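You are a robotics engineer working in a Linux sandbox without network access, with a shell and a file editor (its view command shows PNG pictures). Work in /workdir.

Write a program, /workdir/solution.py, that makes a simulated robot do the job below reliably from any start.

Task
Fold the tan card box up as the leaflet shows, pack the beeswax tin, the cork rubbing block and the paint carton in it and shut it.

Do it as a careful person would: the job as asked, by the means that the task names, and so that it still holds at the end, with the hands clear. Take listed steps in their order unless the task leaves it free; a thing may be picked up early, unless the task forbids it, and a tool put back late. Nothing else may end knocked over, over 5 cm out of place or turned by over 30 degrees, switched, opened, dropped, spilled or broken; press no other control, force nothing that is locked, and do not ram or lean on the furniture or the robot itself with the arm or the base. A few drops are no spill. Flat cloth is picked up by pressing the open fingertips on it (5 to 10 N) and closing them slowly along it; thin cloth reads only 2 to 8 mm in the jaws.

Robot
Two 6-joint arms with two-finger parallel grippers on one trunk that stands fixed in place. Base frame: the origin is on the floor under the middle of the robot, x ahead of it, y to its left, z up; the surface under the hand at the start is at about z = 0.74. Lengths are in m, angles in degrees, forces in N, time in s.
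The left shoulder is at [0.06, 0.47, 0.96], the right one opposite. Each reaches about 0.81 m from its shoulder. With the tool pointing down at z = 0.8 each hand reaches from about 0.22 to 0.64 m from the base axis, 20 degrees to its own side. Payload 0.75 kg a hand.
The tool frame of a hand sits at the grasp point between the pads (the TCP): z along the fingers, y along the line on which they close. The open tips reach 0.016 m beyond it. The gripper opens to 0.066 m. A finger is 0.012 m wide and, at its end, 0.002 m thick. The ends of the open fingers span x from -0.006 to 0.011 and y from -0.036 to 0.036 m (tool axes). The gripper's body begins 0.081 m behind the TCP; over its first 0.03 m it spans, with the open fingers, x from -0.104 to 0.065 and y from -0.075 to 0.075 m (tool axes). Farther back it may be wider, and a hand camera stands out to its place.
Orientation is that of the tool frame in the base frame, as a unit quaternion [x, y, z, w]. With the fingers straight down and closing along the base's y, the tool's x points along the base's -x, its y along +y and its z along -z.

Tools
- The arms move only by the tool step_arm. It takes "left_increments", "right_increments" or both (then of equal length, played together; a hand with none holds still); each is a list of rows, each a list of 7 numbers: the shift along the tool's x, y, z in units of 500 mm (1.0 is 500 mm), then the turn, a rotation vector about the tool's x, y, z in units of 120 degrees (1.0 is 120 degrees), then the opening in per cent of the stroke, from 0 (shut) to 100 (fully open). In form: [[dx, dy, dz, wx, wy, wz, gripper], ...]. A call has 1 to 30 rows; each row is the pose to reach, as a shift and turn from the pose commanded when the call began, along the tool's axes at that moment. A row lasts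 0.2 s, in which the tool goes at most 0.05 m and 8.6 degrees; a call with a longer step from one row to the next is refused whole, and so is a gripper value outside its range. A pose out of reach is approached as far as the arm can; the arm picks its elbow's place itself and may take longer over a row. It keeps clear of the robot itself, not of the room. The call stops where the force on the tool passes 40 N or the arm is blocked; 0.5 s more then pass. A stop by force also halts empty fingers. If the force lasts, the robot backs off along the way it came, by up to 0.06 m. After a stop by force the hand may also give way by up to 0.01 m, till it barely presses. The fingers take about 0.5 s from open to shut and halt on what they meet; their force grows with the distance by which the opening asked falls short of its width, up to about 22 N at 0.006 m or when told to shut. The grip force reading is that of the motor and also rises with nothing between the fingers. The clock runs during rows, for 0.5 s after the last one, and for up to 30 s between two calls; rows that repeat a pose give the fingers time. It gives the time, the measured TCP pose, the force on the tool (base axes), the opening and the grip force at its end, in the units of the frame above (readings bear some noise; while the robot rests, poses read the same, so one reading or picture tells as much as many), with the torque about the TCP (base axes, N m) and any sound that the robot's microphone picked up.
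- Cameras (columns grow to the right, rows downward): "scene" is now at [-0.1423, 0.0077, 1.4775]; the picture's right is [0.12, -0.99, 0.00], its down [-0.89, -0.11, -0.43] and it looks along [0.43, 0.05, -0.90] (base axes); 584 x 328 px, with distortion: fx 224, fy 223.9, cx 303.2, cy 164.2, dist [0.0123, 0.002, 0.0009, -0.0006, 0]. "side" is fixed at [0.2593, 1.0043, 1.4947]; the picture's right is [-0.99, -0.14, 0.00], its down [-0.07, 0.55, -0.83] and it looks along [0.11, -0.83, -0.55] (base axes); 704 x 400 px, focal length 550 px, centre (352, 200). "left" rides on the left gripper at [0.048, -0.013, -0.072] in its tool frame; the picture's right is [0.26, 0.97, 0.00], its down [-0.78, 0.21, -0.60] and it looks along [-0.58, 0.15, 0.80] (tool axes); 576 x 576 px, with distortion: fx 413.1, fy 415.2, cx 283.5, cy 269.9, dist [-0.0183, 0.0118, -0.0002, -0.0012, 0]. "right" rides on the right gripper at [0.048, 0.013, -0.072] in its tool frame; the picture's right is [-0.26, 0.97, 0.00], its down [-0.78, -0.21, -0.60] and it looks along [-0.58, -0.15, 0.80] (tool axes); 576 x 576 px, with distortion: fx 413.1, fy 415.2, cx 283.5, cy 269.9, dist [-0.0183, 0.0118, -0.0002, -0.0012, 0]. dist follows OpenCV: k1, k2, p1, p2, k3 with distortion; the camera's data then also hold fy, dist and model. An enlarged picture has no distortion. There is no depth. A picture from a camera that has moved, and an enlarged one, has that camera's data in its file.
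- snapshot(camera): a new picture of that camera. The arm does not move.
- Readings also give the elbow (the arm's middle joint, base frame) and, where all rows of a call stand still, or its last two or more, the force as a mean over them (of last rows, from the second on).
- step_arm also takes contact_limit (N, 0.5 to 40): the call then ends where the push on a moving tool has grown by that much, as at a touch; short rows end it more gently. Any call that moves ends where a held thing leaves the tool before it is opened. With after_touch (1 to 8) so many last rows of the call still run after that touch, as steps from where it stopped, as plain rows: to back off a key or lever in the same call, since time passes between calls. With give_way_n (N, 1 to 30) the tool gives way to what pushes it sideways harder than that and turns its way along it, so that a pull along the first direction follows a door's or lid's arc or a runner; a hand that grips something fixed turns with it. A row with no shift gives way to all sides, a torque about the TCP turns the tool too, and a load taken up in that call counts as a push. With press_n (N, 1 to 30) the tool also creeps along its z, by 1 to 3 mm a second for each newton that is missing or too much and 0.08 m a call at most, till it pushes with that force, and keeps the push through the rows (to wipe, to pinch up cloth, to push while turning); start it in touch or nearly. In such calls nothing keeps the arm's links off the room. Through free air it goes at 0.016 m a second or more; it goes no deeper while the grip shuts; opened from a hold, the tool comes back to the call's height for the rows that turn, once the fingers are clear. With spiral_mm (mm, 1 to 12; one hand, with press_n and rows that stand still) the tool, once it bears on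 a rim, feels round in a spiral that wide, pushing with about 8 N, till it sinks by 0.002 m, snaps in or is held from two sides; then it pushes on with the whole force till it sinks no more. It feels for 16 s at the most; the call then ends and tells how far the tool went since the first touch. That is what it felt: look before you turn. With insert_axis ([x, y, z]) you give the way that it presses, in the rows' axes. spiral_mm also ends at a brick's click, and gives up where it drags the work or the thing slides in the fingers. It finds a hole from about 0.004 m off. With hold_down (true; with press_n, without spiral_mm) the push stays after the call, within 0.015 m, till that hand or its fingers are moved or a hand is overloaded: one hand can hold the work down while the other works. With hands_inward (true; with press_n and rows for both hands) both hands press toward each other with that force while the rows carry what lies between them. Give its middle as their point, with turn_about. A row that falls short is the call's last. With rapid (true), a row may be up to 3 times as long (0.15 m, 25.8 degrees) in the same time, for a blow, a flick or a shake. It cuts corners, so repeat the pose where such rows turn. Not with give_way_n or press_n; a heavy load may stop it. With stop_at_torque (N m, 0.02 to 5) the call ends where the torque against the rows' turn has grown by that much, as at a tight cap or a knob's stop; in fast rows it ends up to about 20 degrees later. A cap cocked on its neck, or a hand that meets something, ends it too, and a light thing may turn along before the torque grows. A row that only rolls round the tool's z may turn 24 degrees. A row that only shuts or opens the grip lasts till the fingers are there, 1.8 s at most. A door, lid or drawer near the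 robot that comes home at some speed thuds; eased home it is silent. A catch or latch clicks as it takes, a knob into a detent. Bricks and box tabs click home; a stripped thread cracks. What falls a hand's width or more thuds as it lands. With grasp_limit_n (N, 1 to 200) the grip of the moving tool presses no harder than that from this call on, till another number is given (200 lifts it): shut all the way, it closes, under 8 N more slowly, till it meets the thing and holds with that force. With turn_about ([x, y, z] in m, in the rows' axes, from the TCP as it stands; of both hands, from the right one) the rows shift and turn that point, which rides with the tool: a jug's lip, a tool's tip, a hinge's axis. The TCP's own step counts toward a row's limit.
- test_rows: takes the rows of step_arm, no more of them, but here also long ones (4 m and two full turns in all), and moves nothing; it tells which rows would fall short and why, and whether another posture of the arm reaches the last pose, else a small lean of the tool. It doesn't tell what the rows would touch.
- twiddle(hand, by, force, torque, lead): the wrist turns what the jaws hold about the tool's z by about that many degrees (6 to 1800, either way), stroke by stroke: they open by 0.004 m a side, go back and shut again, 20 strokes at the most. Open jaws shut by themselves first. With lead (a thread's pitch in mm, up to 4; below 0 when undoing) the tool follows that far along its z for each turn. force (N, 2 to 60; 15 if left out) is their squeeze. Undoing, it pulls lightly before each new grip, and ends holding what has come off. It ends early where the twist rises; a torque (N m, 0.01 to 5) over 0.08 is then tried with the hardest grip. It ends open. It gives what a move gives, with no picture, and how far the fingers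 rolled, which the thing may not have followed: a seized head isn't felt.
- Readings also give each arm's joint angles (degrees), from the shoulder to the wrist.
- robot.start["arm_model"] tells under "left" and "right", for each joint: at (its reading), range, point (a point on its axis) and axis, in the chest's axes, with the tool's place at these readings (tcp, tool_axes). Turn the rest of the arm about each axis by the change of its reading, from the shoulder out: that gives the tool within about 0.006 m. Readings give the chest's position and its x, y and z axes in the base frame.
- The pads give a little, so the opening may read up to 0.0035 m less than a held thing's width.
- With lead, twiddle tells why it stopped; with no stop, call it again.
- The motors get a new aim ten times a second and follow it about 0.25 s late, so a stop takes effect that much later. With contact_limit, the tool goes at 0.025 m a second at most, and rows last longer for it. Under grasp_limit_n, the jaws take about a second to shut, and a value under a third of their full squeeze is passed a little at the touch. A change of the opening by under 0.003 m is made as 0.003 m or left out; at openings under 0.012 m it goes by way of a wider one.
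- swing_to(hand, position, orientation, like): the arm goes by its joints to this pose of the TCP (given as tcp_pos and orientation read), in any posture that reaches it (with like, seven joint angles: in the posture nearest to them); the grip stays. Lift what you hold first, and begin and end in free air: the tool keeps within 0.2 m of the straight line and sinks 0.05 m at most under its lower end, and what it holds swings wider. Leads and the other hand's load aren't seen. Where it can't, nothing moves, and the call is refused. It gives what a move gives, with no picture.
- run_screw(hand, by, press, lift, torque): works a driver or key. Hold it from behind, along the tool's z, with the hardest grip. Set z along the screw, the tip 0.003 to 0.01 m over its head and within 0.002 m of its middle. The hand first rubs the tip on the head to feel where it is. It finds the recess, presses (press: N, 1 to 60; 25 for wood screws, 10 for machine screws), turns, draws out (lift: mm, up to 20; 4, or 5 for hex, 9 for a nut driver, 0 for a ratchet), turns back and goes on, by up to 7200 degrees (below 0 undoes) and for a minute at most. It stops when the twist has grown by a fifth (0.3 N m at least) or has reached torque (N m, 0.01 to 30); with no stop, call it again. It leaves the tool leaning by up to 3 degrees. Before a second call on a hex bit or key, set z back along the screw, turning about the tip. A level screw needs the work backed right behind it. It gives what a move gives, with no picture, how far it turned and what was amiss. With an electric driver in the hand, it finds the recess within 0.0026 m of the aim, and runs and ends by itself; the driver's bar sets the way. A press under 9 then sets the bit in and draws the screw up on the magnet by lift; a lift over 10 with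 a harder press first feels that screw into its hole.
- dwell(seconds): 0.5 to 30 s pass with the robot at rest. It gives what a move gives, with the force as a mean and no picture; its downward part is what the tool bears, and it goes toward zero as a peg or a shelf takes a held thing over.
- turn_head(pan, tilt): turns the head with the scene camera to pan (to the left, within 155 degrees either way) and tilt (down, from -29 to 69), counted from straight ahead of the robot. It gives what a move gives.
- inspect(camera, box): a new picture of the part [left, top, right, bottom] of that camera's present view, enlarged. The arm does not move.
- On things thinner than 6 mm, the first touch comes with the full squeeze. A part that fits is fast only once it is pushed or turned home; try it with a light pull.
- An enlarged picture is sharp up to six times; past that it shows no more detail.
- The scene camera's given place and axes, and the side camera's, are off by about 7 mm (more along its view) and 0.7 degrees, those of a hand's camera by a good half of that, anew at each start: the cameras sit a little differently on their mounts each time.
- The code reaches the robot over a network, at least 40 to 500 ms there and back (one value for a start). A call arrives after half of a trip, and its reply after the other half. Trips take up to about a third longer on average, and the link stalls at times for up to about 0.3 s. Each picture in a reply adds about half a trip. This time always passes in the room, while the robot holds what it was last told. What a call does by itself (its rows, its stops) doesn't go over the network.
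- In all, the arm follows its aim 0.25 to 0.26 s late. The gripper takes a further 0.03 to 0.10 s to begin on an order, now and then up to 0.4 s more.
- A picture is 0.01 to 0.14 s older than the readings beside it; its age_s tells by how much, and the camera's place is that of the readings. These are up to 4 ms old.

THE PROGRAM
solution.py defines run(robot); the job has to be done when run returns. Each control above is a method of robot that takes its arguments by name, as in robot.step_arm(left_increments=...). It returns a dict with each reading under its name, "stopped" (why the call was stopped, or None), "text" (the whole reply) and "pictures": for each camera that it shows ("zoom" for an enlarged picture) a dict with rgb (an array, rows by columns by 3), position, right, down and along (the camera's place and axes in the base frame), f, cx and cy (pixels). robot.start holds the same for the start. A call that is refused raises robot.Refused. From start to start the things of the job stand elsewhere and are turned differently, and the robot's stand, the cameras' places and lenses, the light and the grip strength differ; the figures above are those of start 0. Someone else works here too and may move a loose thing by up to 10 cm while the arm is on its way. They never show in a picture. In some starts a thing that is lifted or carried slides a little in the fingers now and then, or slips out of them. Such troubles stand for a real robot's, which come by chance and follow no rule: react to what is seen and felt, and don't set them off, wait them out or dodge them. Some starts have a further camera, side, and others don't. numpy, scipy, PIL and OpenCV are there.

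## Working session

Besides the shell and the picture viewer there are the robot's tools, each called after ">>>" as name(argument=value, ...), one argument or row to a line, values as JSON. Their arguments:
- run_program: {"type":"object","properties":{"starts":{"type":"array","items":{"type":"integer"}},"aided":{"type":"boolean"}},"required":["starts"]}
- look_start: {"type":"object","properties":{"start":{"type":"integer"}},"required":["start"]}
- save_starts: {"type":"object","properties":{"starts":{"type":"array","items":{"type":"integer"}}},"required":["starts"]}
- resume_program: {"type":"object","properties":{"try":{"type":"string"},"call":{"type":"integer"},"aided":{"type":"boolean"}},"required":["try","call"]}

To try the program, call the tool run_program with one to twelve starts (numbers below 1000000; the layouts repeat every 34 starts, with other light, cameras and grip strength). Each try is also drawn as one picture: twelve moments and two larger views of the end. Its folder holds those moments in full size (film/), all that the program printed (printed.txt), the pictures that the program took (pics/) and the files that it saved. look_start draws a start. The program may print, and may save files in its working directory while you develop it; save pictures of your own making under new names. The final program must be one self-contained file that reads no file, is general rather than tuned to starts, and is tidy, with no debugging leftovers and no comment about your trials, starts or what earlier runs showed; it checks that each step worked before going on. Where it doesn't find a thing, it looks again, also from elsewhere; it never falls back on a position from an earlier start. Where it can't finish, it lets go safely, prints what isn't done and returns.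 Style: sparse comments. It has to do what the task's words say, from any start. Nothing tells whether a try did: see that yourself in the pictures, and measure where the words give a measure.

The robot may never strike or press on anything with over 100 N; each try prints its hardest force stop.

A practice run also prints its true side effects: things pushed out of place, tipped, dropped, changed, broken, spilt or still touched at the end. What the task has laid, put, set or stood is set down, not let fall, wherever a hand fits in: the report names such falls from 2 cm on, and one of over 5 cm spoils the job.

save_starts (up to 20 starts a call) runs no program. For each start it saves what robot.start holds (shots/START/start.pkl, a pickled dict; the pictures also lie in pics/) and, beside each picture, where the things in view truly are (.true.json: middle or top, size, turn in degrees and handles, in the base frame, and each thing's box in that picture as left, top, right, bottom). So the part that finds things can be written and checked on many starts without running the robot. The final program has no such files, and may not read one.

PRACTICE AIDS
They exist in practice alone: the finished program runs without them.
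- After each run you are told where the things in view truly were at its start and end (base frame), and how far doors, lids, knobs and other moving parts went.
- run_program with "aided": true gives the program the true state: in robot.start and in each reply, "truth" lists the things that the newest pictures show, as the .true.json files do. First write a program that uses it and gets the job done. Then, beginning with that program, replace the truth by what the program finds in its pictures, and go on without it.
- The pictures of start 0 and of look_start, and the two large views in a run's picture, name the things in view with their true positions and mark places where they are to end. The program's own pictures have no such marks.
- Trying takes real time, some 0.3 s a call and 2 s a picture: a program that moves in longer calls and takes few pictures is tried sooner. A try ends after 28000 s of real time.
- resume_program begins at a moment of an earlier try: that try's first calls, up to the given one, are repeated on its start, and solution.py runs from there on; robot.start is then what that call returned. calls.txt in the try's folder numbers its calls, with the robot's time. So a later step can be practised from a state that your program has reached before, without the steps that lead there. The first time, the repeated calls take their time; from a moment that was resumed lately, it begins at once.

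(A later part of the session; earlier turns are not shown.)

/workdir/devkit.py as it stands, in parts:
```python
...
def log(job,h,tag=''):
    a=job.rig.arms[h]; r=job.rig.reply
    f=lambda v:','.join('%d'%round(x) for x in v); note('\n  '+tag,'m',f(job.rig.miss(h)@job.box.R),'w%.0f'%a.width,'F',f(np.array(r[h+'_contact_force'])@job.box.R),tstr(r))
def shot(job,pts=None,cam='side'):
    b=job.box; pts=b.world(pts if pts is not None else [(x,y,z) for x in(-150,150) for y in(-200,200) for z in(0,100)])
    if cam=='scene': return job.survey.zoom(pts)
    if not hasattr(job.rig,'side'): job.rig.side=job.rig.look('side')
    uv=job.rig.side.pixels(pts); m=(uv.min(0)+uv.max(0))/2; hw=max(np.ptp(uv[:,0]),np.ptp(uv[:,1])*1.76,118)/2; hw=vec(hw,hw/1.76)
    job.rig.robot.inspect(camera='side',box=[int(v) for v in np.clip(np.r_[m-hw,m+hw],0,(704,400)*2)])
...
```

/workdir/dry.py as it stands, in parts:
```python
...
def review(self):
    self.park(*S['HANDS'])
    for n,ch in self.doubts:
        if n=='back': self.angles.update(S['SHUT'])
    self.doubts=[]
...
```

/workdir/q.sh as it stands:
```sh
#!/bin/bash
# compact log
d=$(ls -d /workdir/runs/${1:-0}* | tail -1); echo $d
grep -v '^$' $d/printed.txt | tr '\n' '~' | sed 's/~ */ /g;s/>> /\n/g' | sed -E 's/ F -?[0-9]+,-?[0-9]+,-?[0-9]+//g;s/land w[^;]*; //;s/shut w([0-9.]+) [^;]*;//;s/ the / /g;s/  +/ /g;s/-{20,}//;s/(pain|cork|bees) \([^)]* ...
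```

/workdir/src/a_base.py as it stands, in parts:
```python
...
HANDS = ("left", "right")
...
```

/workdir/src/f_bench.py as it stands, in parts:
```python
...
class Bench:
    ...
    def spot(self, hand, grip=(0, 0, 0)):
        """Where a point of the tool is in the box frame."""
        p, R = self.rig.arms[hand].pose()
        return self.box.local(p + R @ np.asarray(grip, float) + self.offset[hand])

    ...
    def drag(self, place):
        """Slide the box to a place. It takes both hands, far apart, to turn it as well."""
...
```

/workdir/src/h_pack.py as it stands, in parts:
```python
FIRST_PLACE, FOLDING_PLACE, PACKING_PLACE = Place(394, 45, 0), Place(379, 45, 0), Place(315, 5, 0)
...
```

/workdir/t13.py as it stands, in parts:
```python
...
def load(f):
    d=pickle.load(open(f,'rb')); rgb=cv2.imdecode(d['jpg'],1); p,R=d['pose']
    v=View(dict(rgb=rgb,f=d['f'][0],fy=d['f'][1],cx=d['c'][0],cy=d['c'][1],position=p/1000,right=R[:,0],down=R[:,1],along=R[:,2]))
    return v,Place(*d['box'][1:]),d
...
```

```bash
cd /workdir && cat src/h_pack.py; cat devkit.py exp.py build.py
```

```text
FIRST_PLACE, FOLDING_PLACE, PACKING_PLACE = Place(394, 45, 0), Place(379, 45, 0), Place(315, 5, 0)
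GRIP = 16
UPRIGHT = [(0, 0)]
LEANS = sorted(product((0, 14, 26, 36, 45), (0, 7)), key=lambda lean: lean[0] + 6 * lean[1])
ITEM_AREA = (210, -450), (730, 480)
# Where the hands need the table beside the blank: ranges of X and Y in the box frame.
ELBOW_ROOM = (((140, 172), (30, 105)), ((125, 160), (-280, -195)), ((-40, 40), (188, 350)), ((-40, 40), (-385, -337)))


class Packer(Folder):
    def __init__(self, robot):
        super().__init__(robot)
        self.items = [Item("paint carton", 75, 42, (-0.3, 0.58), (34, 26)),
                      Item("cork rubbing block", 70, 40, (0.66, 0.94), (34, -33), rough=True),
                      Item("beeswax tin", 53, 53, (1.07, 1.6), (-44, 0))]
        self.plan = self.foreign = None

    def find_items(self):
        """Look for the items, and chart what else is on the table."""
        for pan, tilt in ((None, None), (20, 45), (-20, 60)):
            if pan is not None:
                self.survey.aim_head(pan, tilt)
            view = self.survey.table_view()
            self.survey.note_hue(view, self.box, self.angles)
            for item in self.items:
                if pan is None or item.place is None:
                    item.place = self.survey.find_item(view, item, *ITEM_AREA)
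                    spotted(self, view, item)
            if pan is None:
                first = view
            if all(item.place or item.stowed for item in self.items):
                break
        if view is not first:
            self.survey.aim_head()
        known = first.cover(self.box, slabs(self.angles))
        for item in self.items:
            if item.place:
                known |= first.cover(item.place, [item.solid])
        self.plan = plan = Plan(first, (150, -520), (780, 520), 3)
        strange = ~colour_masks(plan.rgb)[1] & (first.sample(cv2.dilate(known, np.ones((9, 9))), plan.uv, 0, 0) == 0)
        self.foreign = cv2.morphologyEx(np.float32(strange), cv2.MORPH_OPEN, np.ones((3, 3)))

    def relief(self, without):
        """Heights over the table. What stands at its back is taken to be tall."""
        x = self.plan.points[..., 0]
        heights = np.float32(np.where(x < DECK[0], 90, self.foreign * np.where(x > 600, 300, 45)))
        solids = [self.box.world(slab) for slab in slabs(self.angles)]
        solids += [item.place.world(item.solid + CARD * EZ) for item in self.items if item.place and item is not without]
        for solid in sorted(solids, key=lambda s: s[:, 2].max()):
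            self.plan.paint(heights, solid, solid[:, 2].max() - TABLE)
        return heights

    def fits(self, hand, heights, tip, R, gap):
        """Whether a hand reaches a pose of the base frame and touches nothing there."""
        arm, points = self.rig.arms[hand], tip + hull(gap) @ R.T
        tall = self.plan.read(cv2.dilate(heights, np.ones((3, 3))), points)
        if np.any((tall > 6) & (points[:, 2] < TABLE + tall + 4)):
            return False
        return all(arm.reaches(tip + up * EZ, R) for up in (0, 70))

    def clasp(self, item, hand, place, look, heights, leans):
        """The most upright station at which the open fingers stand on both sides of an item."""
        aside = np.sign(np.sin(np.radians(self.rig.arms[hand].bearing(place.o) - look)))
        floor = min(self.plan.read(heights, place.o), CARD)
        for along, across in leans:
            R = rot(vec(*polar(aside, look), 0), across) @ tool(look, look, along)
            gap = min(item.width + (16 if across else 22), STROKE)
            tip = station(place.o, R)[0]
            tip[2] = TABLE + floor + (4 if along or across else 7) - (hull(gap) @ R.T)[:, 2].min()
            if self.fits(hand, heights, tip, R, gap):
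                return tip, R, gap
        return None

    def grasps(self, item, place, heights, leans=UPRIGHT):
        """The ways to take an item at a place, the handiest first: hand, bearing of its camera, station."""
        options = []
        for hand, turn in product(HANDS, range(0, 360, 20 if item.round else 180)):
            arm, look = self.rig.arms[hand], (place.yaw + turn + 180) % 360 - 180
            twist = abs(look - arm.bearing(place.o))
            if twist < 115:
                options.append((arm.span(place.o) + twist, hand, look))
        for _, hand, look in sorted(options):
            goal = self.clasp(item, hand, place, look, heights, leans)
            if goal:
                yield hand, look, goal

    def hover(self, item, hand, R):
        """Bring the hand over an item, and find the item with the hand's own camera."""
        point = item.place.o + 20 * EZ - 55 * R[:, 2] + 14 * R[:, 0]
        self.rig.move(hand, station(point + 30 * EZ, R, gap=STROKE), step=40, turn=8)
        self.rig.move(hand, station(point, R), step=12)
        view = self.survey.hand_view(hand)
        seen = self.survey.find_item(view, item, item.place.o[:2] - 90, item.place.o[:2] + 90)
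        spotted(self, view, item, seen)
        turn = 0 if item.round or not seen else (seen.yaw - item.place.yaw + 90) % 180 - 90
        if not seen or np.linalg.norm(seen.o - item.place.o) > 15 or abs(turn) > 12:
            raise Failed("the %s isn't where it was" % item.name)
        return seen.o - item.place.o, turn

    def take(self, item, hand, goal):
        """Grip an item. Gives the hand's pose, as its camera has corrected it."""
        rig, (tip, R, gap) = self.rig, goal
        shift, turn = self.hover(item, hand, R)
        tip, R = tip + shift, rot(EZ, turn) @ R
        rig.move(hand, (tip + 36 * EZ, R, gap), (tip + 24 * EZ,), step=12)
        rig.settle(hand)
        rig.move(hand, (tip,), step=8)
        self.expect_free(hand)
        rig.settle(hand, 2)
        rig.move(hand, *[(tip, R, 0)] * 6, grasp_limit_n=GRIP)
        log(self, hand, 'gripped g%.0f' % rig.arms[hand].grip)
        self.expect_held(item, hand)
        rig.carrying, item.stowed = True, False
        return tip, R

    def expect_held(self, item, hand):
        if abs(self.rig.arms[hand].width - item.width) > 7:
            raise Failed("the %s isn't in the fingers" % item.name)

    def let_go(self, item, hand, wider):
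        self.rig.carrying = False
        self.expect_held(item, hand)
        tip = self.rig.arms[hand].goal[0]
        self.rig.move(hand, *[(tip, None, item.width + wider)] * 3, (tip + 70 * EZ,), step=12, grasp_limit_n=200)

    def free_ways(self, item, wanted, heights, gripped):
        """Straight ways over the table that bring an item to a wanted place, the shortest first."""
        start, outline = item.place, item.outline * (1 + 8 / item.width)
        step = 1 + CARD * (gripped or self.plan.read(heights, start.world(outline)).any())
        moves = product(range(-240, 241, 8), range(-240, 241, 8), (0, -25, 25, -50, 50) if gripped else (0,))
        for move in sorted(moves, key=lambda m: np.hypot(m[0], m[1]) + abs(m[2])):
            end = start.moved(*move)
            if self.plan.read(heights, end.world(outline)).any() or not wanted(end):
                continue
            way = [start.moved(*m) for m in np.linspace(np.zeros(3), move, 3 + int(np.hypot(*move[:2]) / 15))]
            if all(self.plan.read(heights, place.world(outline)).max() < step for place in way[1:]):
                self.last_move = move
                yield way

    def slide(self, item, wanted):
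        """Move an item over the table: with the fingertips if there is a way for that, else gripped."""
        heights = self.relief(item)
        for way in islice(self.free_ways(item, wanted, heights, False), 250):
            for towing in self.towings(item, item.place, way[-1].o - way[0].o, heights):
                note('slide', item.name, towing[0], self.last_move, towing[1])
                return self.tow(item, *towing)
        grasps = list(self.grasps(item, item.place, heights, LEANS))
        for way in islice(self.free_ways(item, wanted, heights, True), 300 if grasps else 0):
            for hand, look, goal in grasps:
                stops = [self.clasp(item, hand, p, look + p.yaw - item.place.yaw, heights, LEANS) for p in way]
                if all(stops):
                    note('slide', item.name, hand, self.last_move, [np.degrees(np.arccos(-s[1][2, 2])).round().item() for s in (goal, stops[-1])], goal[2])
                    return self.skim(item, hand, goal, stops)
        raise Failed("there is no free way for the %s" % item.name)

    def stretched(self, hand, wrist, point):
        """Fingertips on a point, leaning so that the wrist stays about that far from the shoulder."""
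        arm = self.rig.arms[hand]
        lean = np.degrees(np.arcsin(np.clip((arm.span(point) - wrist) / 200, 0.15, 0.76)))
        return station(point, tool(arm.bearing(point), arm.bearing(point), lean), (8, 0, 0))[:2]

    def stroke(self, item, place, hand, shift):
        """Where the fingertips begin and end, and how hard they press. They go on top of a smooth thing.
        A rough one would stick, so they push it away from the shoulder or hook it in by its far edge."""
        way = unit(shift)
        if not item.rough:
            top = place.o + (item.HEIGHT - 2) * EZ
            return top - 5 * way, top + shift - 2 * way, 7
        outward = way @ (*polar(1, self.rig.arms[hand].bearing(place.o)), 0)
        if abs(outward) < 0.7:
            return None
        outline = place.world(item.outline) - place.o
        edge = place.o + np.min(outline[np.abs(outline @ np.cross(way, EZ)) < 16] @ way) * way
        height, press = (9, 0) if outward > 0 else (6, 4)
        return edge + height * EZ - 14 * way, edge + height * EZ + shift - 4 * way, press

    def towings(self, item, place, shift, heights):
        """The strokes by which a hand can shift an item from a place."""
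        for hand, wrist in product(sorted(HANDS, key=lambda h: self.rig.arms[h].span(place.o + shift / 2)), (560, 505)):
            stroke = self.stroke(item, place, hand, shift)
            if stroke and all(self.fits(hand, heights, *self.stretched(hand, wrist, p), 16)
                              for p in np.linspace(*stroke[:2], 4)):
                yield hand, wrist, *stroke

    def tow(self, item, hand, wrist, start, end, press):
        rig, way = self.rig, unit(end - start)
        shift = self.hover(item, hand, self.stretched(hand, wrist, item.place.o)[1])[0]
        points = np.linspace(start, end, 2 + int((end - start) @ way / 10)) + shift
        tip, R = self.stretched(hand, wrist, points[0])
        over = vec(*tip[:2], TABLE + item.HEIGHT + 8)
        rig.move(hand, (over + 18 * EZ, R, 16), (over,), step=12)
        rig.settle(hand, 2)
        rig.move(hand, *[(tip, R, None, -press * EZ)] * 2, step=3)
        log(self, hand, 'pressed')
        rig.move(hand, *[(*self.stretched(hand, wrist, p), None, press * (0.7 * way - EZ)) for p in points])
        log(self, hand, 'dragged')
        tip = rig.arms[hand].pose()[0]
        rig.move(hand, (tip,), (tip + 8 * EZ - 4 * way * item.rough,), (tip + 70 * EZ,), step=14)

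    def skim(self, item, hand, goal, stops):
        """The item skims the table and turns between the pads as the hand changes its lean."""
        self.take(item, hand, goal)
        self.rig.move(hand, *[(tip + 4 * EZ, R) for tip, R, _ in stops], (stops[-1][0],), (None,), step=12, turn=4,
                      grasp_limit_n=7)
        log(self, hand, 'skimmed')
        self.let_go(item, hand, 14)

    def folding_place(self):
        """The near side can only be taken well away from the robot's body."""
        return FIRST_PLACE if self.angles["near side"] < 50 else FOLDING_PLACE

    def work_zone(self, margin):
        zone, place = np.zeros(self.foreign.shape, np.float32), self.folding_place()
        for flat, now in zip(slabs({}), slabs(self.angles)):
            self.plan.paint(zone, np.vstack([place.world(flat), self.box.world(now)]), 1)
        zone = cv2.dilate(zone, np.ones((3, 3)))
        for xs, ys in ELBOW_ROOM:
            self.plan.paint(zone, FOLDING_PLACE.world(list(product(xs, ys, (0,)))), 1)
        return cv2.dilate(zone, np.ones((2 * margin // 3 + 1,) * 2))

    def in_the_way(self):
        zone = self.work_zone(0)
        return [item for item in self.items if item.place and self.plan.read(zone, item.place.world(item.outline)).any()]

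    def put_aside(self, item):
        """Out of the work's way, to a place from which it can be fetched again."""
        zone, heights = self.work_zone(6), cv2.dilate(self.relief(item), np.ones((5, 5)))

        def parked(place):
            if self.plan.read(zone, place.world(item.outline)).any():
                return False
            shifts = [vec(*polar(-20, arm.bearing(place.o)), 0) for arm in self.rig.arms.values()]
            return (any(any(self.towings(item, place, shift, heights)) for shift in shifts)
                    or any(self.grasps(item, place, heights, LEANS)))

        self.slide(item, parked)

    def bring_near(self, item):
        heights = cv2.dilate(self.relief(item), np.ones((7, 7)))

        def handy(place):
            near = min(arm.span(place.o) for arm in self.rig.arms.values()) < 555
            return near and any(self.grasps(item, place, heights))

        self.slide(item, handy)

    def inside(self, item):
        x, y, _ = self.box.local(item.place.world(item.outline)).T
        return np.abs(x).max() < 82 and -82 < y.min() and y.max() < 68

    def slot_for(self, item, hand):
        """The item's own slot, or the free spot nearest to it: a station of the box frame."""
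        heights = self.relief(item)
        spots = product(range(-48, 49, 4), range(-44, 37, 4), (0, 90 if hand == "right" else -90))
        for x, y, look in sorted([(*item.slot, 0), *spots], key=lambda s: np.hypot(*np.subtract(s[:2], item.slot)) + abs(s[2])):
            outline = Place(x, y, look).world(item.outline * (1 + 6 / item.width)) - TABLE * EZ
            goal = station((x, y, 9), tool(look), gap=item.width + 8)
            if (np.abs(outline[:, 0]).max() < 81 and np.abs(outline[:, 1] + 3).max() < 70
                    and self.plan.read(heights, self.box.world(outline)).max() < 10
                    and self.fits(hand, heights * (heights < 30), *self.based(hand, *goal)[:3])
                    and self.rig.arms[hand].reaches(self.box.world(goal[0]), self.box.R @ goal[1])):
                return goal
        raise Failed("there is no room in the box for the %s" % item.name)

    def pack(self, item, hand, goal):
        rig = self.rig
        self.offset[hand][:] = 0
        slot, upright, _, _ = self.slot_for(item, hand)
        tip, R = self.take(item, hand, goal)
        rig.move(hand, (tip + 10 * EZ,), (tip + 66 * EZ,), (tip + 66 * EZ,), step=15)
        self.move(hand, (slot + 64 * EZ, upright), step=30)
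        log(self, hand, 'over')
        self.expect_held(item, hand)
        try:
            self.recheck(8)
        except Failed:
            rig.move(hand, (tip + 66 * EZ, R), (tip + 66 * EZ,), (tip + 15 * EZ,), (tip,), (tip,), step=15)
            raise
        self.move(hand, (slot + 50 * EZ,))
        rig.settle(hand)
        self.move(hand, (slot + 12 * EZ,), step=10)
        self.move(hand, (slot,), (slot,), step=4)
        log(self, hand, 'down')
        self.expect_free(hand)
        self.let_go(item, hand, 8)
        item.stowed = True

import pickle,base64,copy,traceback,time,io,sys,zlib
np.set_printoptions(precision=1,suppress=True,linewidth=200)
SHORT={'left side':'LS','right side':'RS','left front ear':'LFE','right front ear':'RFE','left back ear':'LBE','right back ear':'RBE','front wall':'FW','wall top':'WT','inner wall':'IW','back wall':'BW','lid':'LID','lid flap':'FL','left lid wing':'LW','right lid wing':'RW'}
Place.__str__=lambda s:"(%.0f,%.0f,%.1f)"%(s.x,s.y,s.yaw)
def tr(r): return {t['name']:t for t in r.get('truth') or []}
SAID={}; KNOWN={}; NREC=[0]
def tstr(r,full=False):
    t=tr(r); b=t.get('tan card box'); d={}
    if b: d['box']='%d,%d,%.0f%s'%(*[round(v*1000) for v in b['centre'][:2]],(b['yaw']%360)-180,' TILT%s'%b['tilt'] if b.get('tilt') else '')
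    d.update({v:'%d'%round(t['tan card box '+k]['now']) for k,v in SHORT.items() if 'tan card box '+k in t})
    out=' '.join('%s=%s'%(k,v) for k,v in d.items() if (v!='0' if full else SAID.get(k,'0')!=v)); SAID.update(d)
    return out
def note(*a): print(*a,end=' ')
class Counted:
    def __init__(s,robot,n): s._r=robot; s.n=n; s.start=robot.start; s.Refused=robot.Refused; s.last=robot.start
    def __getattr__(s,k):
        def f(**kw):
            s.n+=1; s.last=getattr(s._r,k)(**kw); KNOWN.update(tr(s.last))
            for key in s.last:
                if k=='step_arm' and key not in s.start and not key.startswith('stop') and key not in('heard','truth','stopped','text','pictures') and not key.startswith(('left_','right_')) and 'joints allow' not in key: note('{%s: %s}'%(key,str(s.last[key])[:150]))
            for line in s.last.get('text','').splitlines():
                if line.split(':')[0] not in s.last and k=='step_arm' and not line.startswith('stop'): note('{%s}'%line[:200])
            if s.last.get('heard'): note('[heard %s]'%s.last['heard'])
            return s.last
        return f
def pl(v):
    if isinstance(v,Place): return ('Place',v.x,v.y,v.yaw)
    if isinstance(v,Item): return ('Item',pl(v.place),v.stowed)
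    return type(v)(pl(x) for x in v) if type(v) in(tuple,list) else {k:pl(x) for k,x in v.items()} if type(v) is dict else v
def unpl(v): return Place(*v[1:]) if type(v) is tuple and v and isinstance(v[0],str) and v[0]=='Place' else type(v)(unpl(x) for x in v) if type(v) in(tuple,list) else {k:unpl(x) for k,x in v.items()} if type(v) is dict else v
def plain(o,skip): return {k:pl(v) for k,v in o.__dict__.items() if k not in skip and not callable(v)}
def unplain(o,d):
    for k,v in d.items(): setattr(o,k,unpl(v))
def checkpoint(job,name=None):
    sv=job.survey; n=job.rig.robot.n
    ck=dict(known=KNOWN,clicks=job.rig.clicks,calls=n,name=name,job=plain(job,('rig','survey','plan','foreign')),arms={h:plain(a,()) for h,a in job.rig.arms.items()},survey=plain(sv,('rig','head','blank')),
            head=sv.head and dict(f=sv.head.f,c=sv.head.c,given=sv.head.given,pose=sv.head.pose,shape=sv.head.rgb.shape))
    pickle.dump(ck,open(f'ck_{name or n}.pkl','wb')); note('#%s'%n)
def stage(job):
    checkpoint(job)
    if 'hook' in globals(): hook(job)
def make(robot):
    if STATE is None: return Job(Counted(robot,0)),None
    ck=pickle.loads(base64.b64decode(STATE)); KNOWN.update(ck['known'])
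    init=Arm.__init__; Arm.__init__=lambda s,h,st:unplain(s,ck['arms'][h]); job=Job(Counted(robot,ck['calls'])); Arm.__init__=init
    j=ck['job']; j.pop('holder',0); j.setdefault('done',list(j.pop('tries',__import__('collections').Counter()).elements()))
    for a in job.rig.arms.values(): a.range[2,0]=a.STRAIGHT; a.__dict__.setdefault('home',a.q)
    items=job.items; job.rig.clicks=ck['clicks']; unplain(job.survey,ck['survey']); unplain(job,ck['job'])
    if job.items is not items:
        for it,(_,p,s) in zip(items,job.items): it.place,it.stowed=p,s
        job.items=items
    v=job.survey.head=View.__new__(View); v.__dict__.update(ck['head']); v.rgb=np.zeros(v.shape,np.uint8)
    return job,ck['name'] or 'stage'
def log(job,h,tag=''):
    a=job.rig.arms[h]; r=job.rig.reply
    f=lambda v:','.join('%d'%round(x) for x in v); note('\n  '+tag,'m',f(job.rig.miss(h)@job.box.R),'w%.0f'%a.width,'F',f(np.array(r[h+'_contact_force'])@job.box.R),tstr(r))
def shot(job,pts=None,cam='side'):
    b=job.box; pts=b.world(pts if pts is not None else [(x,y,z) for x in(-150,150) for y in(-200,200) for z in(0,100)])
    if cam=='scene': return job.survey.zoom(pts)
    if not hasattr(job.rig,'side'): job.rig.side=job.rig.look('side')
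    uv=job.rig.side.pixels(pts); m=(uv.min(0)+uv.max(0))/2; hw=max(np.ptp(uv[:,0]),np.ptp(uv[:,1])*1.76,118)/2; hw=vec(hw,hw/1.76)
    job.rig.robot.inspect(camera='side',box=[int(v) for v in np.clip(np.r_[m-hw,m+hw],0,(704,400)*2)])
def run(robot):
    job,at=make(robot); t=time.time()
    try: experiment(job,at); print('\nDONE')
    except Failed as e: print('\nFAILED',e,[f'{f.name}:{f.lineno}' for f in traceback.extract_tb(e.__traceback__)][1:4],tstr(job.rig.reply))
    except Exception: traceback.print_exc(file=sys.stdout)
    print('clock %.0f'%job.rig.reply['clock'],'real %.0f'%(time.time()-t),'cpu %.0f'%time.process_time())
LONG={'far':'left','near':'right'}
FULL={'front':'front wall','top':'wall top','inner':'inner wall','back':'back wall','lid':'lid','flap':'lid flap'}
def true_name(n):
    if n in FULL: return 'tan card box '+FULL[n]
    a,b=n.split(' ',1); return 'tan card box %s %s'%(LONG[a],'lid wing' if b=='wing' else b)
def true_angle(job,n): return KNOWN.get(true_name(n),{}).get('now',0)
def record(job,view,angles=None,tag=''):
    pickle.dump(dict(jpg=cv2.imencode('.png',view.rgb)[1],f=view.f,c=view.c,pose=view.pose,box=pl(job.box),angles={n:true_angle(job,n) for n in CREASES},believed=dict(job.angles),truth=dict(KNOWN),seen=list(tr(job.rig.robot.last)),tag=tag,camera=view.camera,hue=job.survey.card_hue),open('view%03d.pkl'%job.rig.robot.n,'wb'))
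def said(job,box,share):
    b=KNOWN.get('tan card box')
    if not b:
        if share<0.7: note('[share %.2f]'%share)
        return
    e=np.array([box.x-b['centre'][0]*1000,box.y-b['centre'][1]*1000,(box.yaw-b['yaw'])%360-180])
    if share<0.7 or np.abs(e-getattr(job,'off',e)).max()>2.5 or not hasattr(job,'off'): note('[reloc err',e,'%.2f]'%share)
    if not hasattr(job,'off'): job.off=e
def judged(job):
    names=[n for name,ch in job.doubts for n in ch[0]]
    note('\n  =',job.box,*['%s %d%s'%(n,job.angles[n],'(%d)'%round(true_angle(job,n)) if KNOWN else '') for n in names],tstr(job.rig.robot.last))
def tips(job,h,tag,out):
    a=job.rig.arms[h]; R=a.pose()[1]; s=np.sign(R[:,1]@job.box.R@out)
    o,i=[job.spot(h,(5,k*s*a.width/2,0)) for k in(1,-1)]
    note(tag,'w%.1f g%.0f in %.1f,%.1f out %.1f,%.1f'%(a.width,a.grip,i@out,i[2],o@out,o[2]),'Fz%.0f;'%job.rig.reply[h+'_contact_force'][2])
def sighted(job,h,v,e,pose,n,shift):
    note('sight',n,shift@job.box.R)
    im=v.rgb.copy()
    for P,c in((v.pose,(255,0,0)),(pose,(0,255,0))):
        for u in v.pixels(e[0],P):
            if np.abs(u).max()<2000: cv2.circle(im,tuple(int(x) for x in u),1,c,-1)
    cv2.imwrite('hand%03d.jpg'%job.rig.robot.n,im[...,::-1]); record(job,v,tag='hand')
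def spotted(job,view,item,seen=0):
    p=item.place if seen==0 else seen; t=KNOWN.get(item.name); record(job,view,tag='items')
    s='%s %s'%(item.name[:4],p)
    if seen!=0 or p is None or job.survey.score<0.8 or not hasattr(item,'told') or np.linalg.norm(item.told-p.o)>4:
        note('\n  '*(item is job.items[0] and seen==0)+s,'%.2f'%job.survey.score,'' if not t else 'e%s'%np.array([p.x-t['centre'][0]*1000,p.y-t['centre'][1]*1000]).round() if p else 'true %s'%t['centre'])
    if p and seen==0: item.told=p.o
def experiment(job,at):
    job.carry_on() if at else job.work()
"""build.py exp.py [run checkpoint] : assemble a development solution.py"""
import sys,glob,pickle,base64
src=''.join(open(f).read() for f in sorted(glob.glob('/workdir/src/*.py')))
state=None
if len(sys.argv)>3:
    run=glob.glob(f'/workdir/runs/{sys.argv[2]}*')[0]
    ck=pickle.load(open(f'{run}/ck_{sys.argv[3]}.pkl','rb')); state=base64.b64encode(pickle.dumps(ck)).decode()
    print('try',run.split('/')[-1],'call',ck['calls'])
open('/workdir/solution.py','w').write(src+'\nSTATE=%r\n'%state+open('/workdir/devkit.py').read()+open(sys.argv[1]).read())
```

```bash
cd /workdir && ./q.sh 076_start28 330 | head -50; ls runs/076_start28 | head -80
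```

```text
/workdir/runs/076_start28
208 121 109 196 145 127 151 108 83 154 124 125 [1.0, 1.0, 1.0, 0.9, 1.0, 1.0, 1.0, 1.0, 1.0, 1.0, 1.0, 1.0, 1.0] [reloc err [0. 3.3 0.2] 1.00] #32 
moving aside PC slide PC left (32, 0, 0) 560 pressed m -1,0,0 w16 dragged m 2,5,0 w16 = (288,-49,-11.8) #45 
moving aside CB slide CB left (24, 240, 0) [37.0, 0.0] 56 cork (510,-9,8.0) 0.87 e[-3. 5.] gripped g15 m 2,-2,4 w39 skimmed m -1,-5,1 w40 = (288,-49,-11.8) #61 
moving aside BT slide BT right (56, 56, 0) [14.0, 45.0] 66.0 bees (506,-176,-102.0) 1.00 e[4. 4.] gripped g15 m -1,0,-1 w52 {right hand out of reach, approached as far as arm can: row 15 (row 15: arm can't take that pose from this posture; short by 0.004 m and 2.0 degrees)} (short 0.004) skimmed m -2,-1,1 w52 = (288,-49,-11.8) #
moving box to fold it Trouble in moving box to fold it: stopped in row 13 (right hand): force on tool passed its limit at 40 N (the readin = (345,3,-7.0) #95 
moving box to fold it Trouble in moving box to fold it: stopped in row 3 (right hand): force on tool passed its limit at 41 N (the reading = (347,0,-7.3) #109 
moving box to fold it Trouble in moving box to fold it: stopped in row 3 (right hand): force on tool passed its limit at 40 N (the reading = (347,-3,-7.8) #123 
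lifting near side {left hand out of reach, approached as far as arm can: row 4 (row 4: arm would meet robot's body; short by 0.01 m and 0.0 degrees)} (short 0.01) sight 144 [-0.9 -3. -1. ] {left hand out of reach, approached as far as arm can: row 2 (row 2: arm would meet robot's body; short by 0.005 m and 0.0 degrees)} (short 0
moving box to fold it Trouble in moving box to fold it: stopped in row 3 (right hand): force on tool passed its limit at 41 N (the reading = (346,-6,-8.3) #154 
moving box to fold it Trouble in moving box to fold it: stopped in row 3 (right hand): force on tool passed its limit at 42 N (the reading = (347,-7,-8.1) #168 
moving box to fold it Trouble in moving box to fold it: stopped in row 4 (right hand): force on tool passed its limit at 40 N (the reading = (354,-1,-7.3) #185 
lifting near side sight 96 [ -0.6 -25.8 -0. ] {left hand out of reach, approached as far as arm can: row 2 (row 2: arm would meet robot's body; short by 0.005 m and 0.0 degrees)} (short 0.005) {left hand out of reach, approached as far as arm can: row 2 (row 2: arm would meet robot's body; short by 0.004 m and 0.0 degrees)} (sho
moving box to fold it Trouble in moving box to fold it: stopped in row 3 (right hand): force on tool passed its limit at 42 N (the reading = (353,-3,-7.5) #214 
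moving box to fold it Trouble in moving box to fold it: stopped in row 3 (right hand): force on tool passed its limit at 41 N (the reading = (353,-5,-7.4) #228 
moving box to fold it Trouble in moving box to fold it: stopped in row 3 (right hand): force on tool passed its limit at 41 N (the reading = (353,-7,-7.5) #242 
lifting near side sight 96 [ -0.5 -26.3 -0.2] {left hand out of reach, approached as far as arm can: row 3 (row 3: arm would meet robot's body; short by 0.009 m and 0.0 degrees)} (short 0.009) {left hand out of reach, approached as far as arm can: row 1 (row 1: arm would meet robot's body; short by 0.006 m and 1.0 degrees)} (sho
moving box to fold it Trouble in moving box to fold it: stopped in row 3 (right hand): force on tool passed its limit at 40 N (the reading = (354,-10,-7.9) #272 
moving box to fold it Trouble in moving box to fold it: stopped in row 5 (right hand): force on tool passed its limit at 40 N (the reading = (358,-6,-7.7) #289 
moving box to fold it = (371,26,-9.9) #304 
lifting near side Trouble in lifting near side: something is in left hand's way = (371,26,-9.8) near side 4(0) #310 
moving box to fold it = (371,26,-9.9) #325 
moving box to fold it = (371,25,-9.7) #340 
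moving box to fold it = (371,25,-9.7) #355 
lifting near side Trouble in lifting near side: something is in left hand's way = (371,25,-9.7) near side 4(0) #361 
moving box to fold it = (371,25,-9.7) #376 
moving box to fold it = (371,25,-9.6) #391 
moving box to fold it = (371,25,-9.6) #406 
lifting near side Trouble in lifting near side: something is in left hand's way = (371,25,-9.6) near side 4(0) #412 
moving box to fold it = (371,25,-9.6) #427 
moving box to fold it = (371,25,-9.6) #442 
moving box to fold it = (371,26,-9.6) #457 
lifting near side Trouble in lifting near side: something is in left hand's way = (371,26,-9.6) near side 4(0) #463 
moving box to fold it = (372,25,-9.5) #478 
moving box to fold it = (372,26,-9.5) #493 
moving box to fold it = (372,26,-9.5) #508 
lifting near side Trouble in lifting near side: something is in left hand's way = (372,25,-9.5) near side 4(0) #514 
moving box to fold it = (372,26,-9.5) #529 
moving box to fold it = (372,26,-9.5) #544 
moving box to fold it = (372,26,-9.5) #559 
lifting near side Trouble in lifting near side: something is in left hand's way = (372,25,-9.5) near side 4(0) #565 
moving box to fold it = (372,26,-9.5) #580 
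moving box to fold it = (372,26,-9.5) #595 
moving box to fold it = (372,26,-9.5) #610 
lifting near side Trouble in lifting near side: something is in left hand's way = (372,26,-9.5) near side 4(0) #616 
moving box to fold it = (372,26,-9.5) #631 
moving box to fold it = (372,26,-9.5) #646 
moving box to fold it = (372,26,-9.5) #661 
lifting near side Trouble in lifting near side: something is in left hand's way = (372,26,-9.5) near side 4(0) #667 
moving box to fold it = (372,26,-9.5) #682 
calls.txt
ck_109.pkl
ck_123.pkl
ck_140.pkl
ck_154.pkl
ck_168.pkl
ck_185.pkl
ck_200.pkl
ck_214.pkl
ck_228.pkl
ck_242.pkl
ck_258.pkl
ck_272.pkl
ck_289.pkl
ck_304.pkl
ck_310.pkl
ck_32.pkl
ck_325.pkl
ck_340.pkl
ck_355.pkl
ck_361.pkl
ck_376.pkl
ck_391.pkl
ck_406.pkl
ck_412.pkl
ck_427.pkl
ck_442.pkl
ck_45.pkl
ck_457.pkl
ck_463.pkl
ck_478.pkl
ck_493.pkl
ck_508.pkl
ck_514.pkl
ck_529.pkl
ck_544.pkl
ck_559.pkl
ck_565.pkl
ck_580.pkl
ck_595.pkl
ck_61.pkl
ck_610.pkl
ck_616.pkl
ck_631.pkl
ck_646.pkl
ck_661.pkl
ck_667.pkl
ck_682.pkl
ck_697.pkl
ck_712.pkl
ck_718.pkl
ck_733.pkl
ck_748.pkl
ck_76.pkl
ck_763.pkl
ck_769.pkl
ck_784.pkl
ck_799.pkl
ck_814.pkl
ck_820.pkl
ck_835.pkl
ck_850.pkl
ck_865.pkl
ck_871.pkl
ck_886.pkl
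ck_901.pkl
ck_916.pkl
ck_922.pkl
ck_937.pkl
ck_95.pkl
ck_952.pkl
ck_967.pkl
film
film.png
hand127.jpg
hand189.jpg
hand246.jpg
pics
printed.txt
solution.py
```

View /workdir/runs/076_start28/film.png

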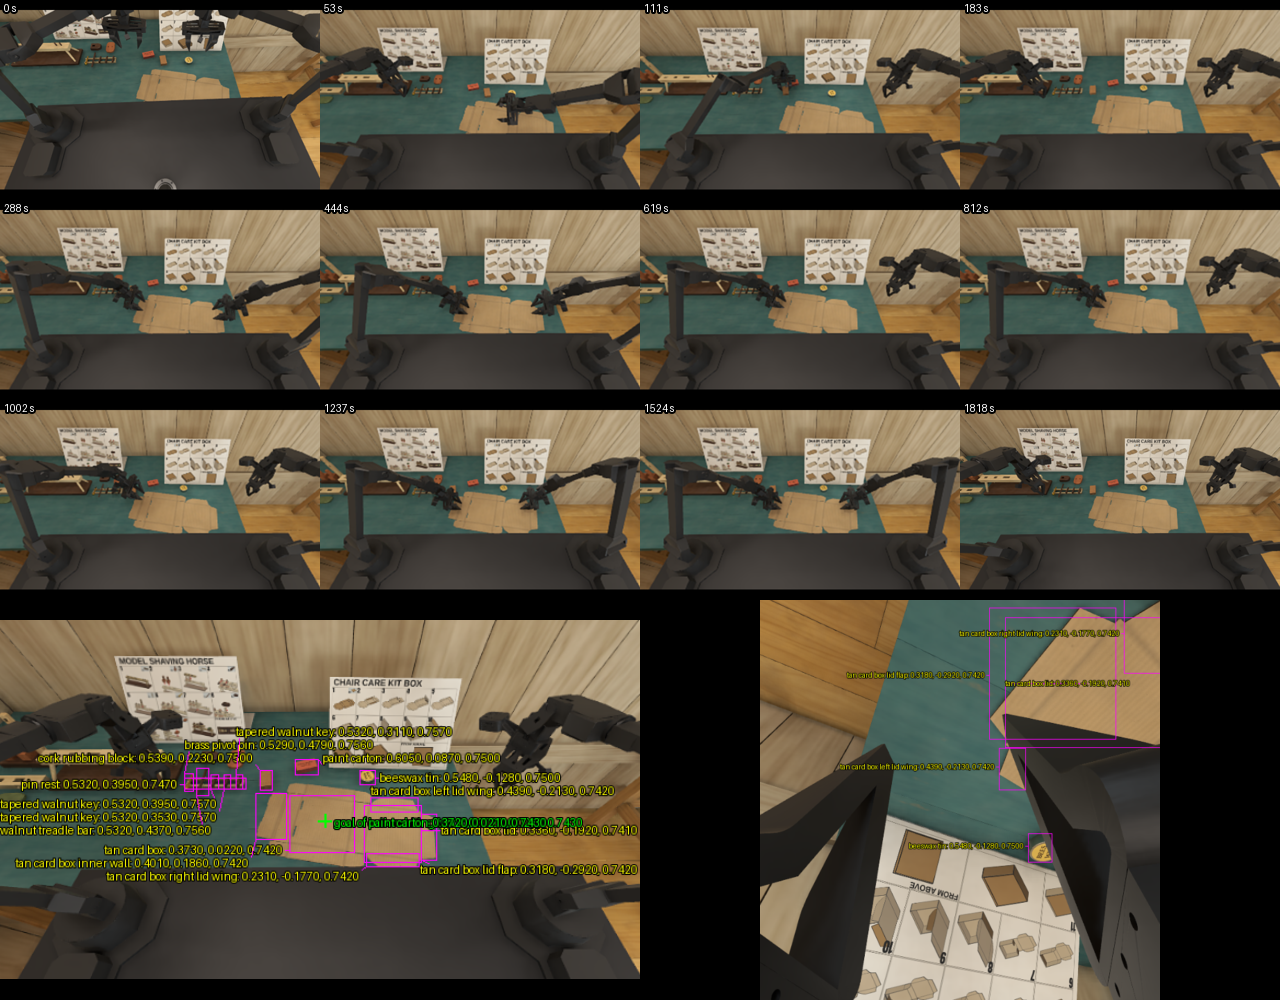

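```bash
cd /workdir && sed -n 76,112p runs/076_start28/calls.txt | cut -c1-220; ls runs/076_start28/pics | sed -n 1,60p | tr '\n' ' '; cat vm.py
```

```text
76 149.8 s inspect
77 150.3 s inspect
78 154.9 s step_arm
79 156.9 s step_arm
80 158.3 s step_arm
81 159.3 s step_arm
82 163.7 s step_arm
83 165.7 s step_arm
84 167.0 s step_arm
85 168.0 s step_arm
86 168.3 s inspect
87 171.8 s step_arm
88 173.6 s step_arm
89 175.6 s step_arm
90 180.5 s step_arm
91 181.4 s swing_to
92 182.4 s swing_to
93 182.7 s inspect
94 183.1 s inspect
95 184.1 s inspect
96 184.6 s inspect
97 189.2 s step_arm
98 191.2 s step_arm
99 192.5 s step_arm
100 193.5 s step_arm
101 197.9 s step_arm
102 199.9 s step_arm
103 201.5 s step_arm
104 203.6 s step_arm
105 205.3 s step_arm
106 210.1 s step_arm
107 211.1 s swing_to
108 212.1 s swing_to
109 212.4 s inspect
110 212.9 s inspect
111 217.6 s step_arm
112 219.6 s step_arm
000_left.json 000_left.png 000_right.json 000_right.png 000_scene.json 000_scene.png 000_side.json 000_side.png 003_scene.json 003_scene.png 004_zoom.json 004_zoom.png 005_zoom.json 005_zoom.png 007_left.json 007_left.png 010_left.json 010_left.png 013_left.json 013_left.png 015_left.json 015_left.png 018_left.json 018_left.png 020_left.json 020_left.png 024_right.json 024_right.png 027_right.json 027_right.png 030_right.json 030_right.png 032_right.json 032_right.png 035_right.json 035_right.png 037_right.json 037_right.png 040_zoom.json 040_zoom.png 041_zoom.json 041_zoom.png 045_left.json 045_left.png 056_zoom.json 056_zoom.png 057_zoom.json 057_zoom.png 061_left.json 061_left.png 077_zoom.json 077_zoom.png 078_zoom.json 078_zoom.png 082_right.json 082_right.png 095_zoom.json 095_zoom.png 096_zoom.json 096_zoom.png """vm.py cols width files(.pkl/.jpg/.png): montage"""
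import sys,pickle,cv2,numpy as np
cols,w=int(sys.argv[1]),int(sys.argv[2]); ims=[]
for f in sys.argv[3:]:
    im=cv2.imdecode(pickle.load(open(f,'rb'))['jpg'],1)[...,::-1] if f.endswith('pkl') else cv2.imread(f)
    im=cv2.resize(im,(w,im.shape[0]*w//im.shape[1]),interpolation=cv2.INTER_AREA); cv2.putText(im,f[5:8]+' '+f.split('/')[-1][:-4],(3,12),0,0.4,(0,255,255)); ims.append(im)
H=max(i.shape[0] for i in ims); M=np.zeros((H*-(-len(ims)//cols),w*cols,3),np.uint8)
for k,i in enumerate(ims): M[H*(k//cols):H*(k//cols)+len(i),w*(k%cols):w*(k%cols+1)]=i
cv2.imwrite('/workdir/m.png',M)
```

```bash
cd /workdir && ls runs/076_start28/film; grep -n "Trouble in moving" runs/076_start28/printed.txt | head -3 | cut -c1-300; python3 - <<'E'
import pickle,glob,numpy as np
for n in (76,95,109,304,325):
    ck=pickle.load(open(f'runs/076_start28/ck_{n}.pkl','rb'))
    print(n,ck['job']['box'],ck['job']['offset'],{k:v for k,v in ck['job']['angles'].items() if v})
    for h in ('left','right'): print('  ',h,np.degrees(ck['arms'][h]['bias']).round(2), np.degrees(ck['arms'][h]['q']).round(0))
E
```

```text
00_0s.png
01_53s.png
02_111s.png
03_183s.png
04_288s.png
05_444s.png
06_619s.png
07_812s.png
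08_1002s.png
09_1237s.png
10_1524s.png
11_1818s.png
16:>> moving the box to fold it Trouble in moving the box to fold it: stopped in row 13 (right hand): the force on the tool passed its limit at 40 N (the readin
19:>> moving the box to fold it Trouble in moving the box to fold it: stopped in row 3 (right hand): the force on the tool passed its limit at 41 N (the reading
22:>> moving the box to fold it Trouble in moving the box to fold it: stopped in row 3 (right hand): the force on the tool passed its limit at 40 N (the reading
76 ('Place', np.float64(287.9959725776536), np.float64(-48.62075581993726), np.float64(-11.803431956994473)) {'left': array([0., 0., 0.]), 'right': array([0., 0., 0.])} {}
   left [ 0.    0.    0.24 -0.46 -0.37  0.34] [ 14. -16. 121.   3.  74. -23.]
   right [-0.06  0.06  0.12 -0.04 -0.17  0.01] [ 15. -14. 121.  -1.  75. -27.]
95 ('Place', np.float64(345.4421064045441), np.float64(2.5318713636269083), np.float64(-7.002997378152947)) {'left': array([0., 0., 0.]), 'right': array([0., 0., 0.])} {}
   left [ 0.    0.    0.24 -0.46 -0.37  0.34] [ 15. -16. 122.   2.  73. -23.]
   right [-0.06  0.06  0.12 -0.04 -0.17  0.01] [ 15. -15. 121.  -1.  75. -27.]
109 ('Place', np.float64(346.90925971787823), np.float64(0.09974956736218706), np.float64(-7.265367276863825)) {'left': array([0., 0., 0.]), 'right': array([0., 0., 0.])} {}
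   left [ 0.    0.    0.24 -0.46 -0.37  0.34] [ 14. -16. 121.   2.  73. -23.]
   right [-0.06  0.06  0.12 -0.04 -0.17  0.01] [ 15. -15. 121.  -1.  74. -27.]
304 ('Place', np.float64(370.6603714737522), np.float64(26.435868693328892), np.float64(-9.854450638005778)) {'left': array([-1.28596344, -2.86779124, -5.59529155]), 'right': array([0., 0., 0.])} {'near side': 4}
   left [-0.05  0.39 -0.08 -0.12 -0.46  0.11] [ 13. -17. 121.   5.  74. -24.]
   right [-0.06  0.06  0.12 -0.04 -0.17  0.01] [ 14. -17. 121.   0.  75. -28.]
325 ('Place', np.float64(370.6504451879952), np.float64(26.44283516827724), np.float64(-9.85213620285715)) {'left': array([-1.28596344, -2.86779124,  0.        ]), 'right': array([0., 0., 0.])} {'near side': 4}
   left [-0.05  0.39 -0.08 -0.12 -0.46  0.11] [ 13. -16. 120.   5.  74. -24.]
   right [-0.06  0.06  0.12 -0.04 -0.17  0.01] [ 14. -17. 121.   1.  75. -29.]
```

```bash
cd /workdir && python3 vm.py 2 640 runs/076_start28/film/04_288s.png runs/076_start28/film/06_619s.png runs/076_start28/film/08_1002s.png runs/076_start28/film/09_1237s.png; sed -n 290,326p runs/076_start28/calls.txt | tr '\n' ';'; grep -n "lifting the near side" runs/076_start28/printed.txt | head -5 | cut -c1-900
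```

```text
290 543.7 s inspect;291 548.3 s step_arm;292 550.4 s step_arm;293 551.7 s step_arm;294 552.7 s step_arm;295 557.1 s step_arm;296 559.3 s step_arm;297 560.7 s step_arm;298 562.2 s step_arm;299 562.4 s inspect;300 565.4 s step_arm;301 566.5 s step_arm;302 567.7 s step_arm;303 572.5 s step_arm;304 572.8 s inspect;305 573.2 s inspect;306 576.5 s step_arm;307 578.0 s step_arm;308 580.0 s step_arm;309 582.6 s step_arm;310 582.9 s inspect;311 583.4 s inspect;312 588.0 s step_arm;313 590.0 s step_arm;314 591.3 s step_arm;315 592.3 s step_arm;316 597.0 s step_arm;317 599.0 s step_arm;318 600.7 s step_arm;319 601.7 s step_arm;320 602.0 s inspect;321 604.6 s step_arm;322 605.8 s step_arm;323 606.9 s step_arm;324 611.8 s step_arm;325 612.0 s inspect;326 612.6 s inspect;25:>> lifting the near side {left hand out of reach, approached as far as the arm can: row 4 (row 4: the arm would meet the robot's body; short by 0.01 m and 0.0 degrees)} (short 0.01) sight 144 [-0.9 -3.  -1. ] {left hand out of reach, approached as far as the arm can: row 2 (row 2: the arm would meet the robot's body; short by 0.005 m and 0.0 degrees)} (short 0.005) land w66.0 g0 in 76.5,5.1 out 142.3,0.0 Fz3; {left hand out of reach, approached as far as the arm can: row 1 (row 1: the arm would meet the robot's body; short by 0.008 m and 2.0 degrees)} (short 0.008) shut w48.0 g0 in 89.7,2.0 out 137.6,-0.7 Fz6; 
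37:>> lifting the near side sight 96 [ -0.6 -25.8  -0. ] {left hand out of reach, approached as far as the arm can: row 2 (row 2: the arm would meet the robot's body; short by 0.005 m and 0.0 degrees)} (short 0.005) {left hand out of reach, approached as far as the arm can: row 2 (row 2: the arm would meet the robot's body; short by 0.004 m and 0.0 degrees)} (short 0.004) land w65.7 g0 in 78.3,4.8 out 143.9,0.0 Fz4; {left hand out of reach, approached as far as the arm can: row 1 (row 1: the arm would meet the robot's body; short by 0.013 m and 4.0 degrees)} (short 0.013) Trouble in lifting the near side: the left hand fell short of its aim
49:>> lifting the near side sight 96 [ -0.5 -26.3  -0.2] {left hand out of reach, approached as far as the arm can: row 3 (row 3: the arm would meet the robot's body; short by 0.009 m and 0.0 degrees)} (short 0.009) {left hand out of reach, approached as far as the arm can: row 1 (row 1: the arm would meet the robot's body; short by 0.006 m and 1.0 degrees)} (short 0.006) land w66.0 g0 in 77.8,4.9 out 143.6,0.0 Fz4; {left hand out of reach, approached as far as the arm can: row 1 (row 1: the arm would meet the robot's body; short by 0.01 m and 4.0 degrees)} (short 0.01) shut w48.0 g0 in 87.2,3.8 out 135.1,0.4 Fz6; 
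60:>> lifting the near side Trouble in lifting the near side: something is in the left hand's way
69:>> lifting the near side Trouble in lifting the near side: something is in the left hand's way
```

View /workdir/m.png

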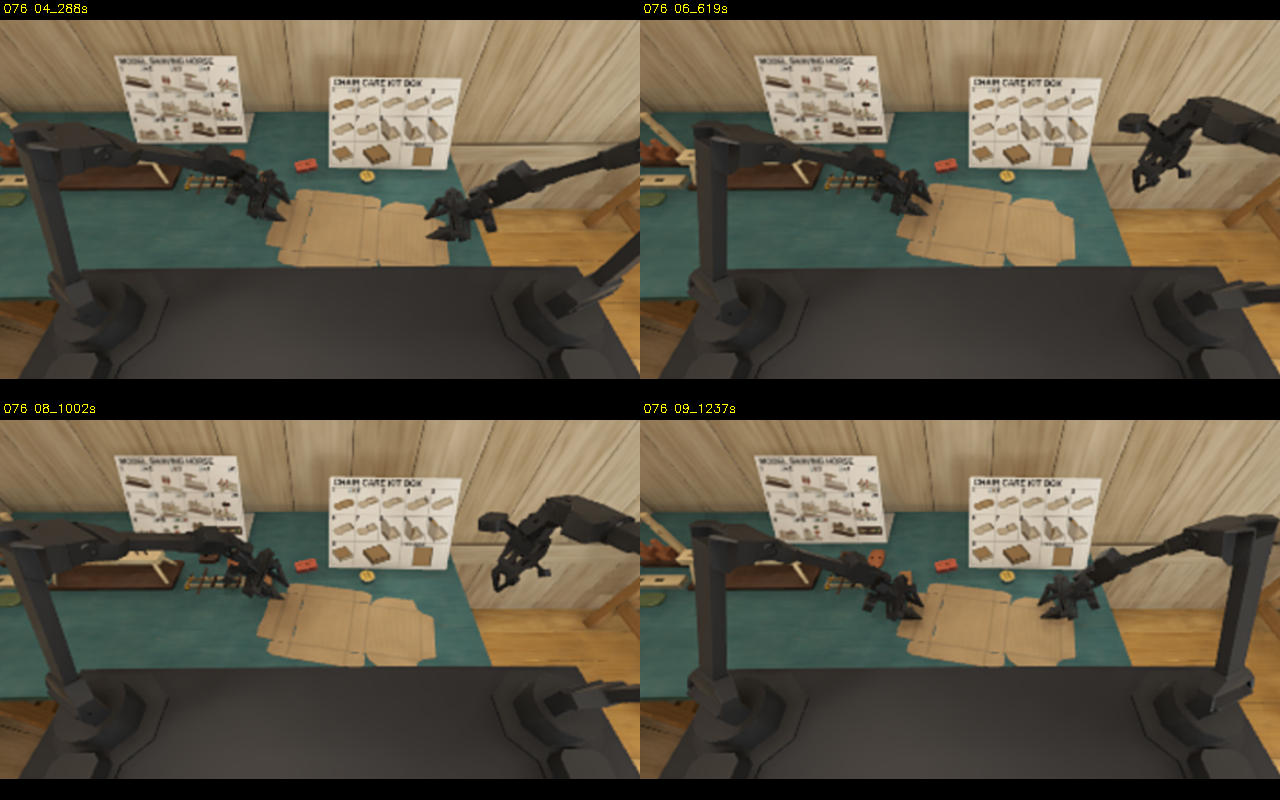

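```bash
cd /workdir && cat > x1.py <<'E'
def experiment(job,at):
    hold=job.hold; play=job.rig.play
    def h(hand,*a,**k):
        hold(hand,*a,**k); log(job,hand,'%s holds %s at %s'%(hand,k,job.spot(hand)))
        if len(job.holders)==2: shot(job,[(x,y,z) for x in(-150,150) for y in(-340,200) for z in(0,100)])
    job.hold=h
    job.drag(FIRST_PLACE)
    for hand in HANDS: log(job,hand,'dragged %s %s'%(hand,job.spot(hand)))
    shot(job,[(x,y,z) for x in(-150,150) for y in(-340,200) for z in(0,100)])
    shot(job,[(x,y,z) for x in(-150,150) for y in(-340,200) for z in(0,100)],'scene')
    job.review()
E
python3 build.py x1.py 076_start28 325
```

```text
try 076_start28 call 325
```

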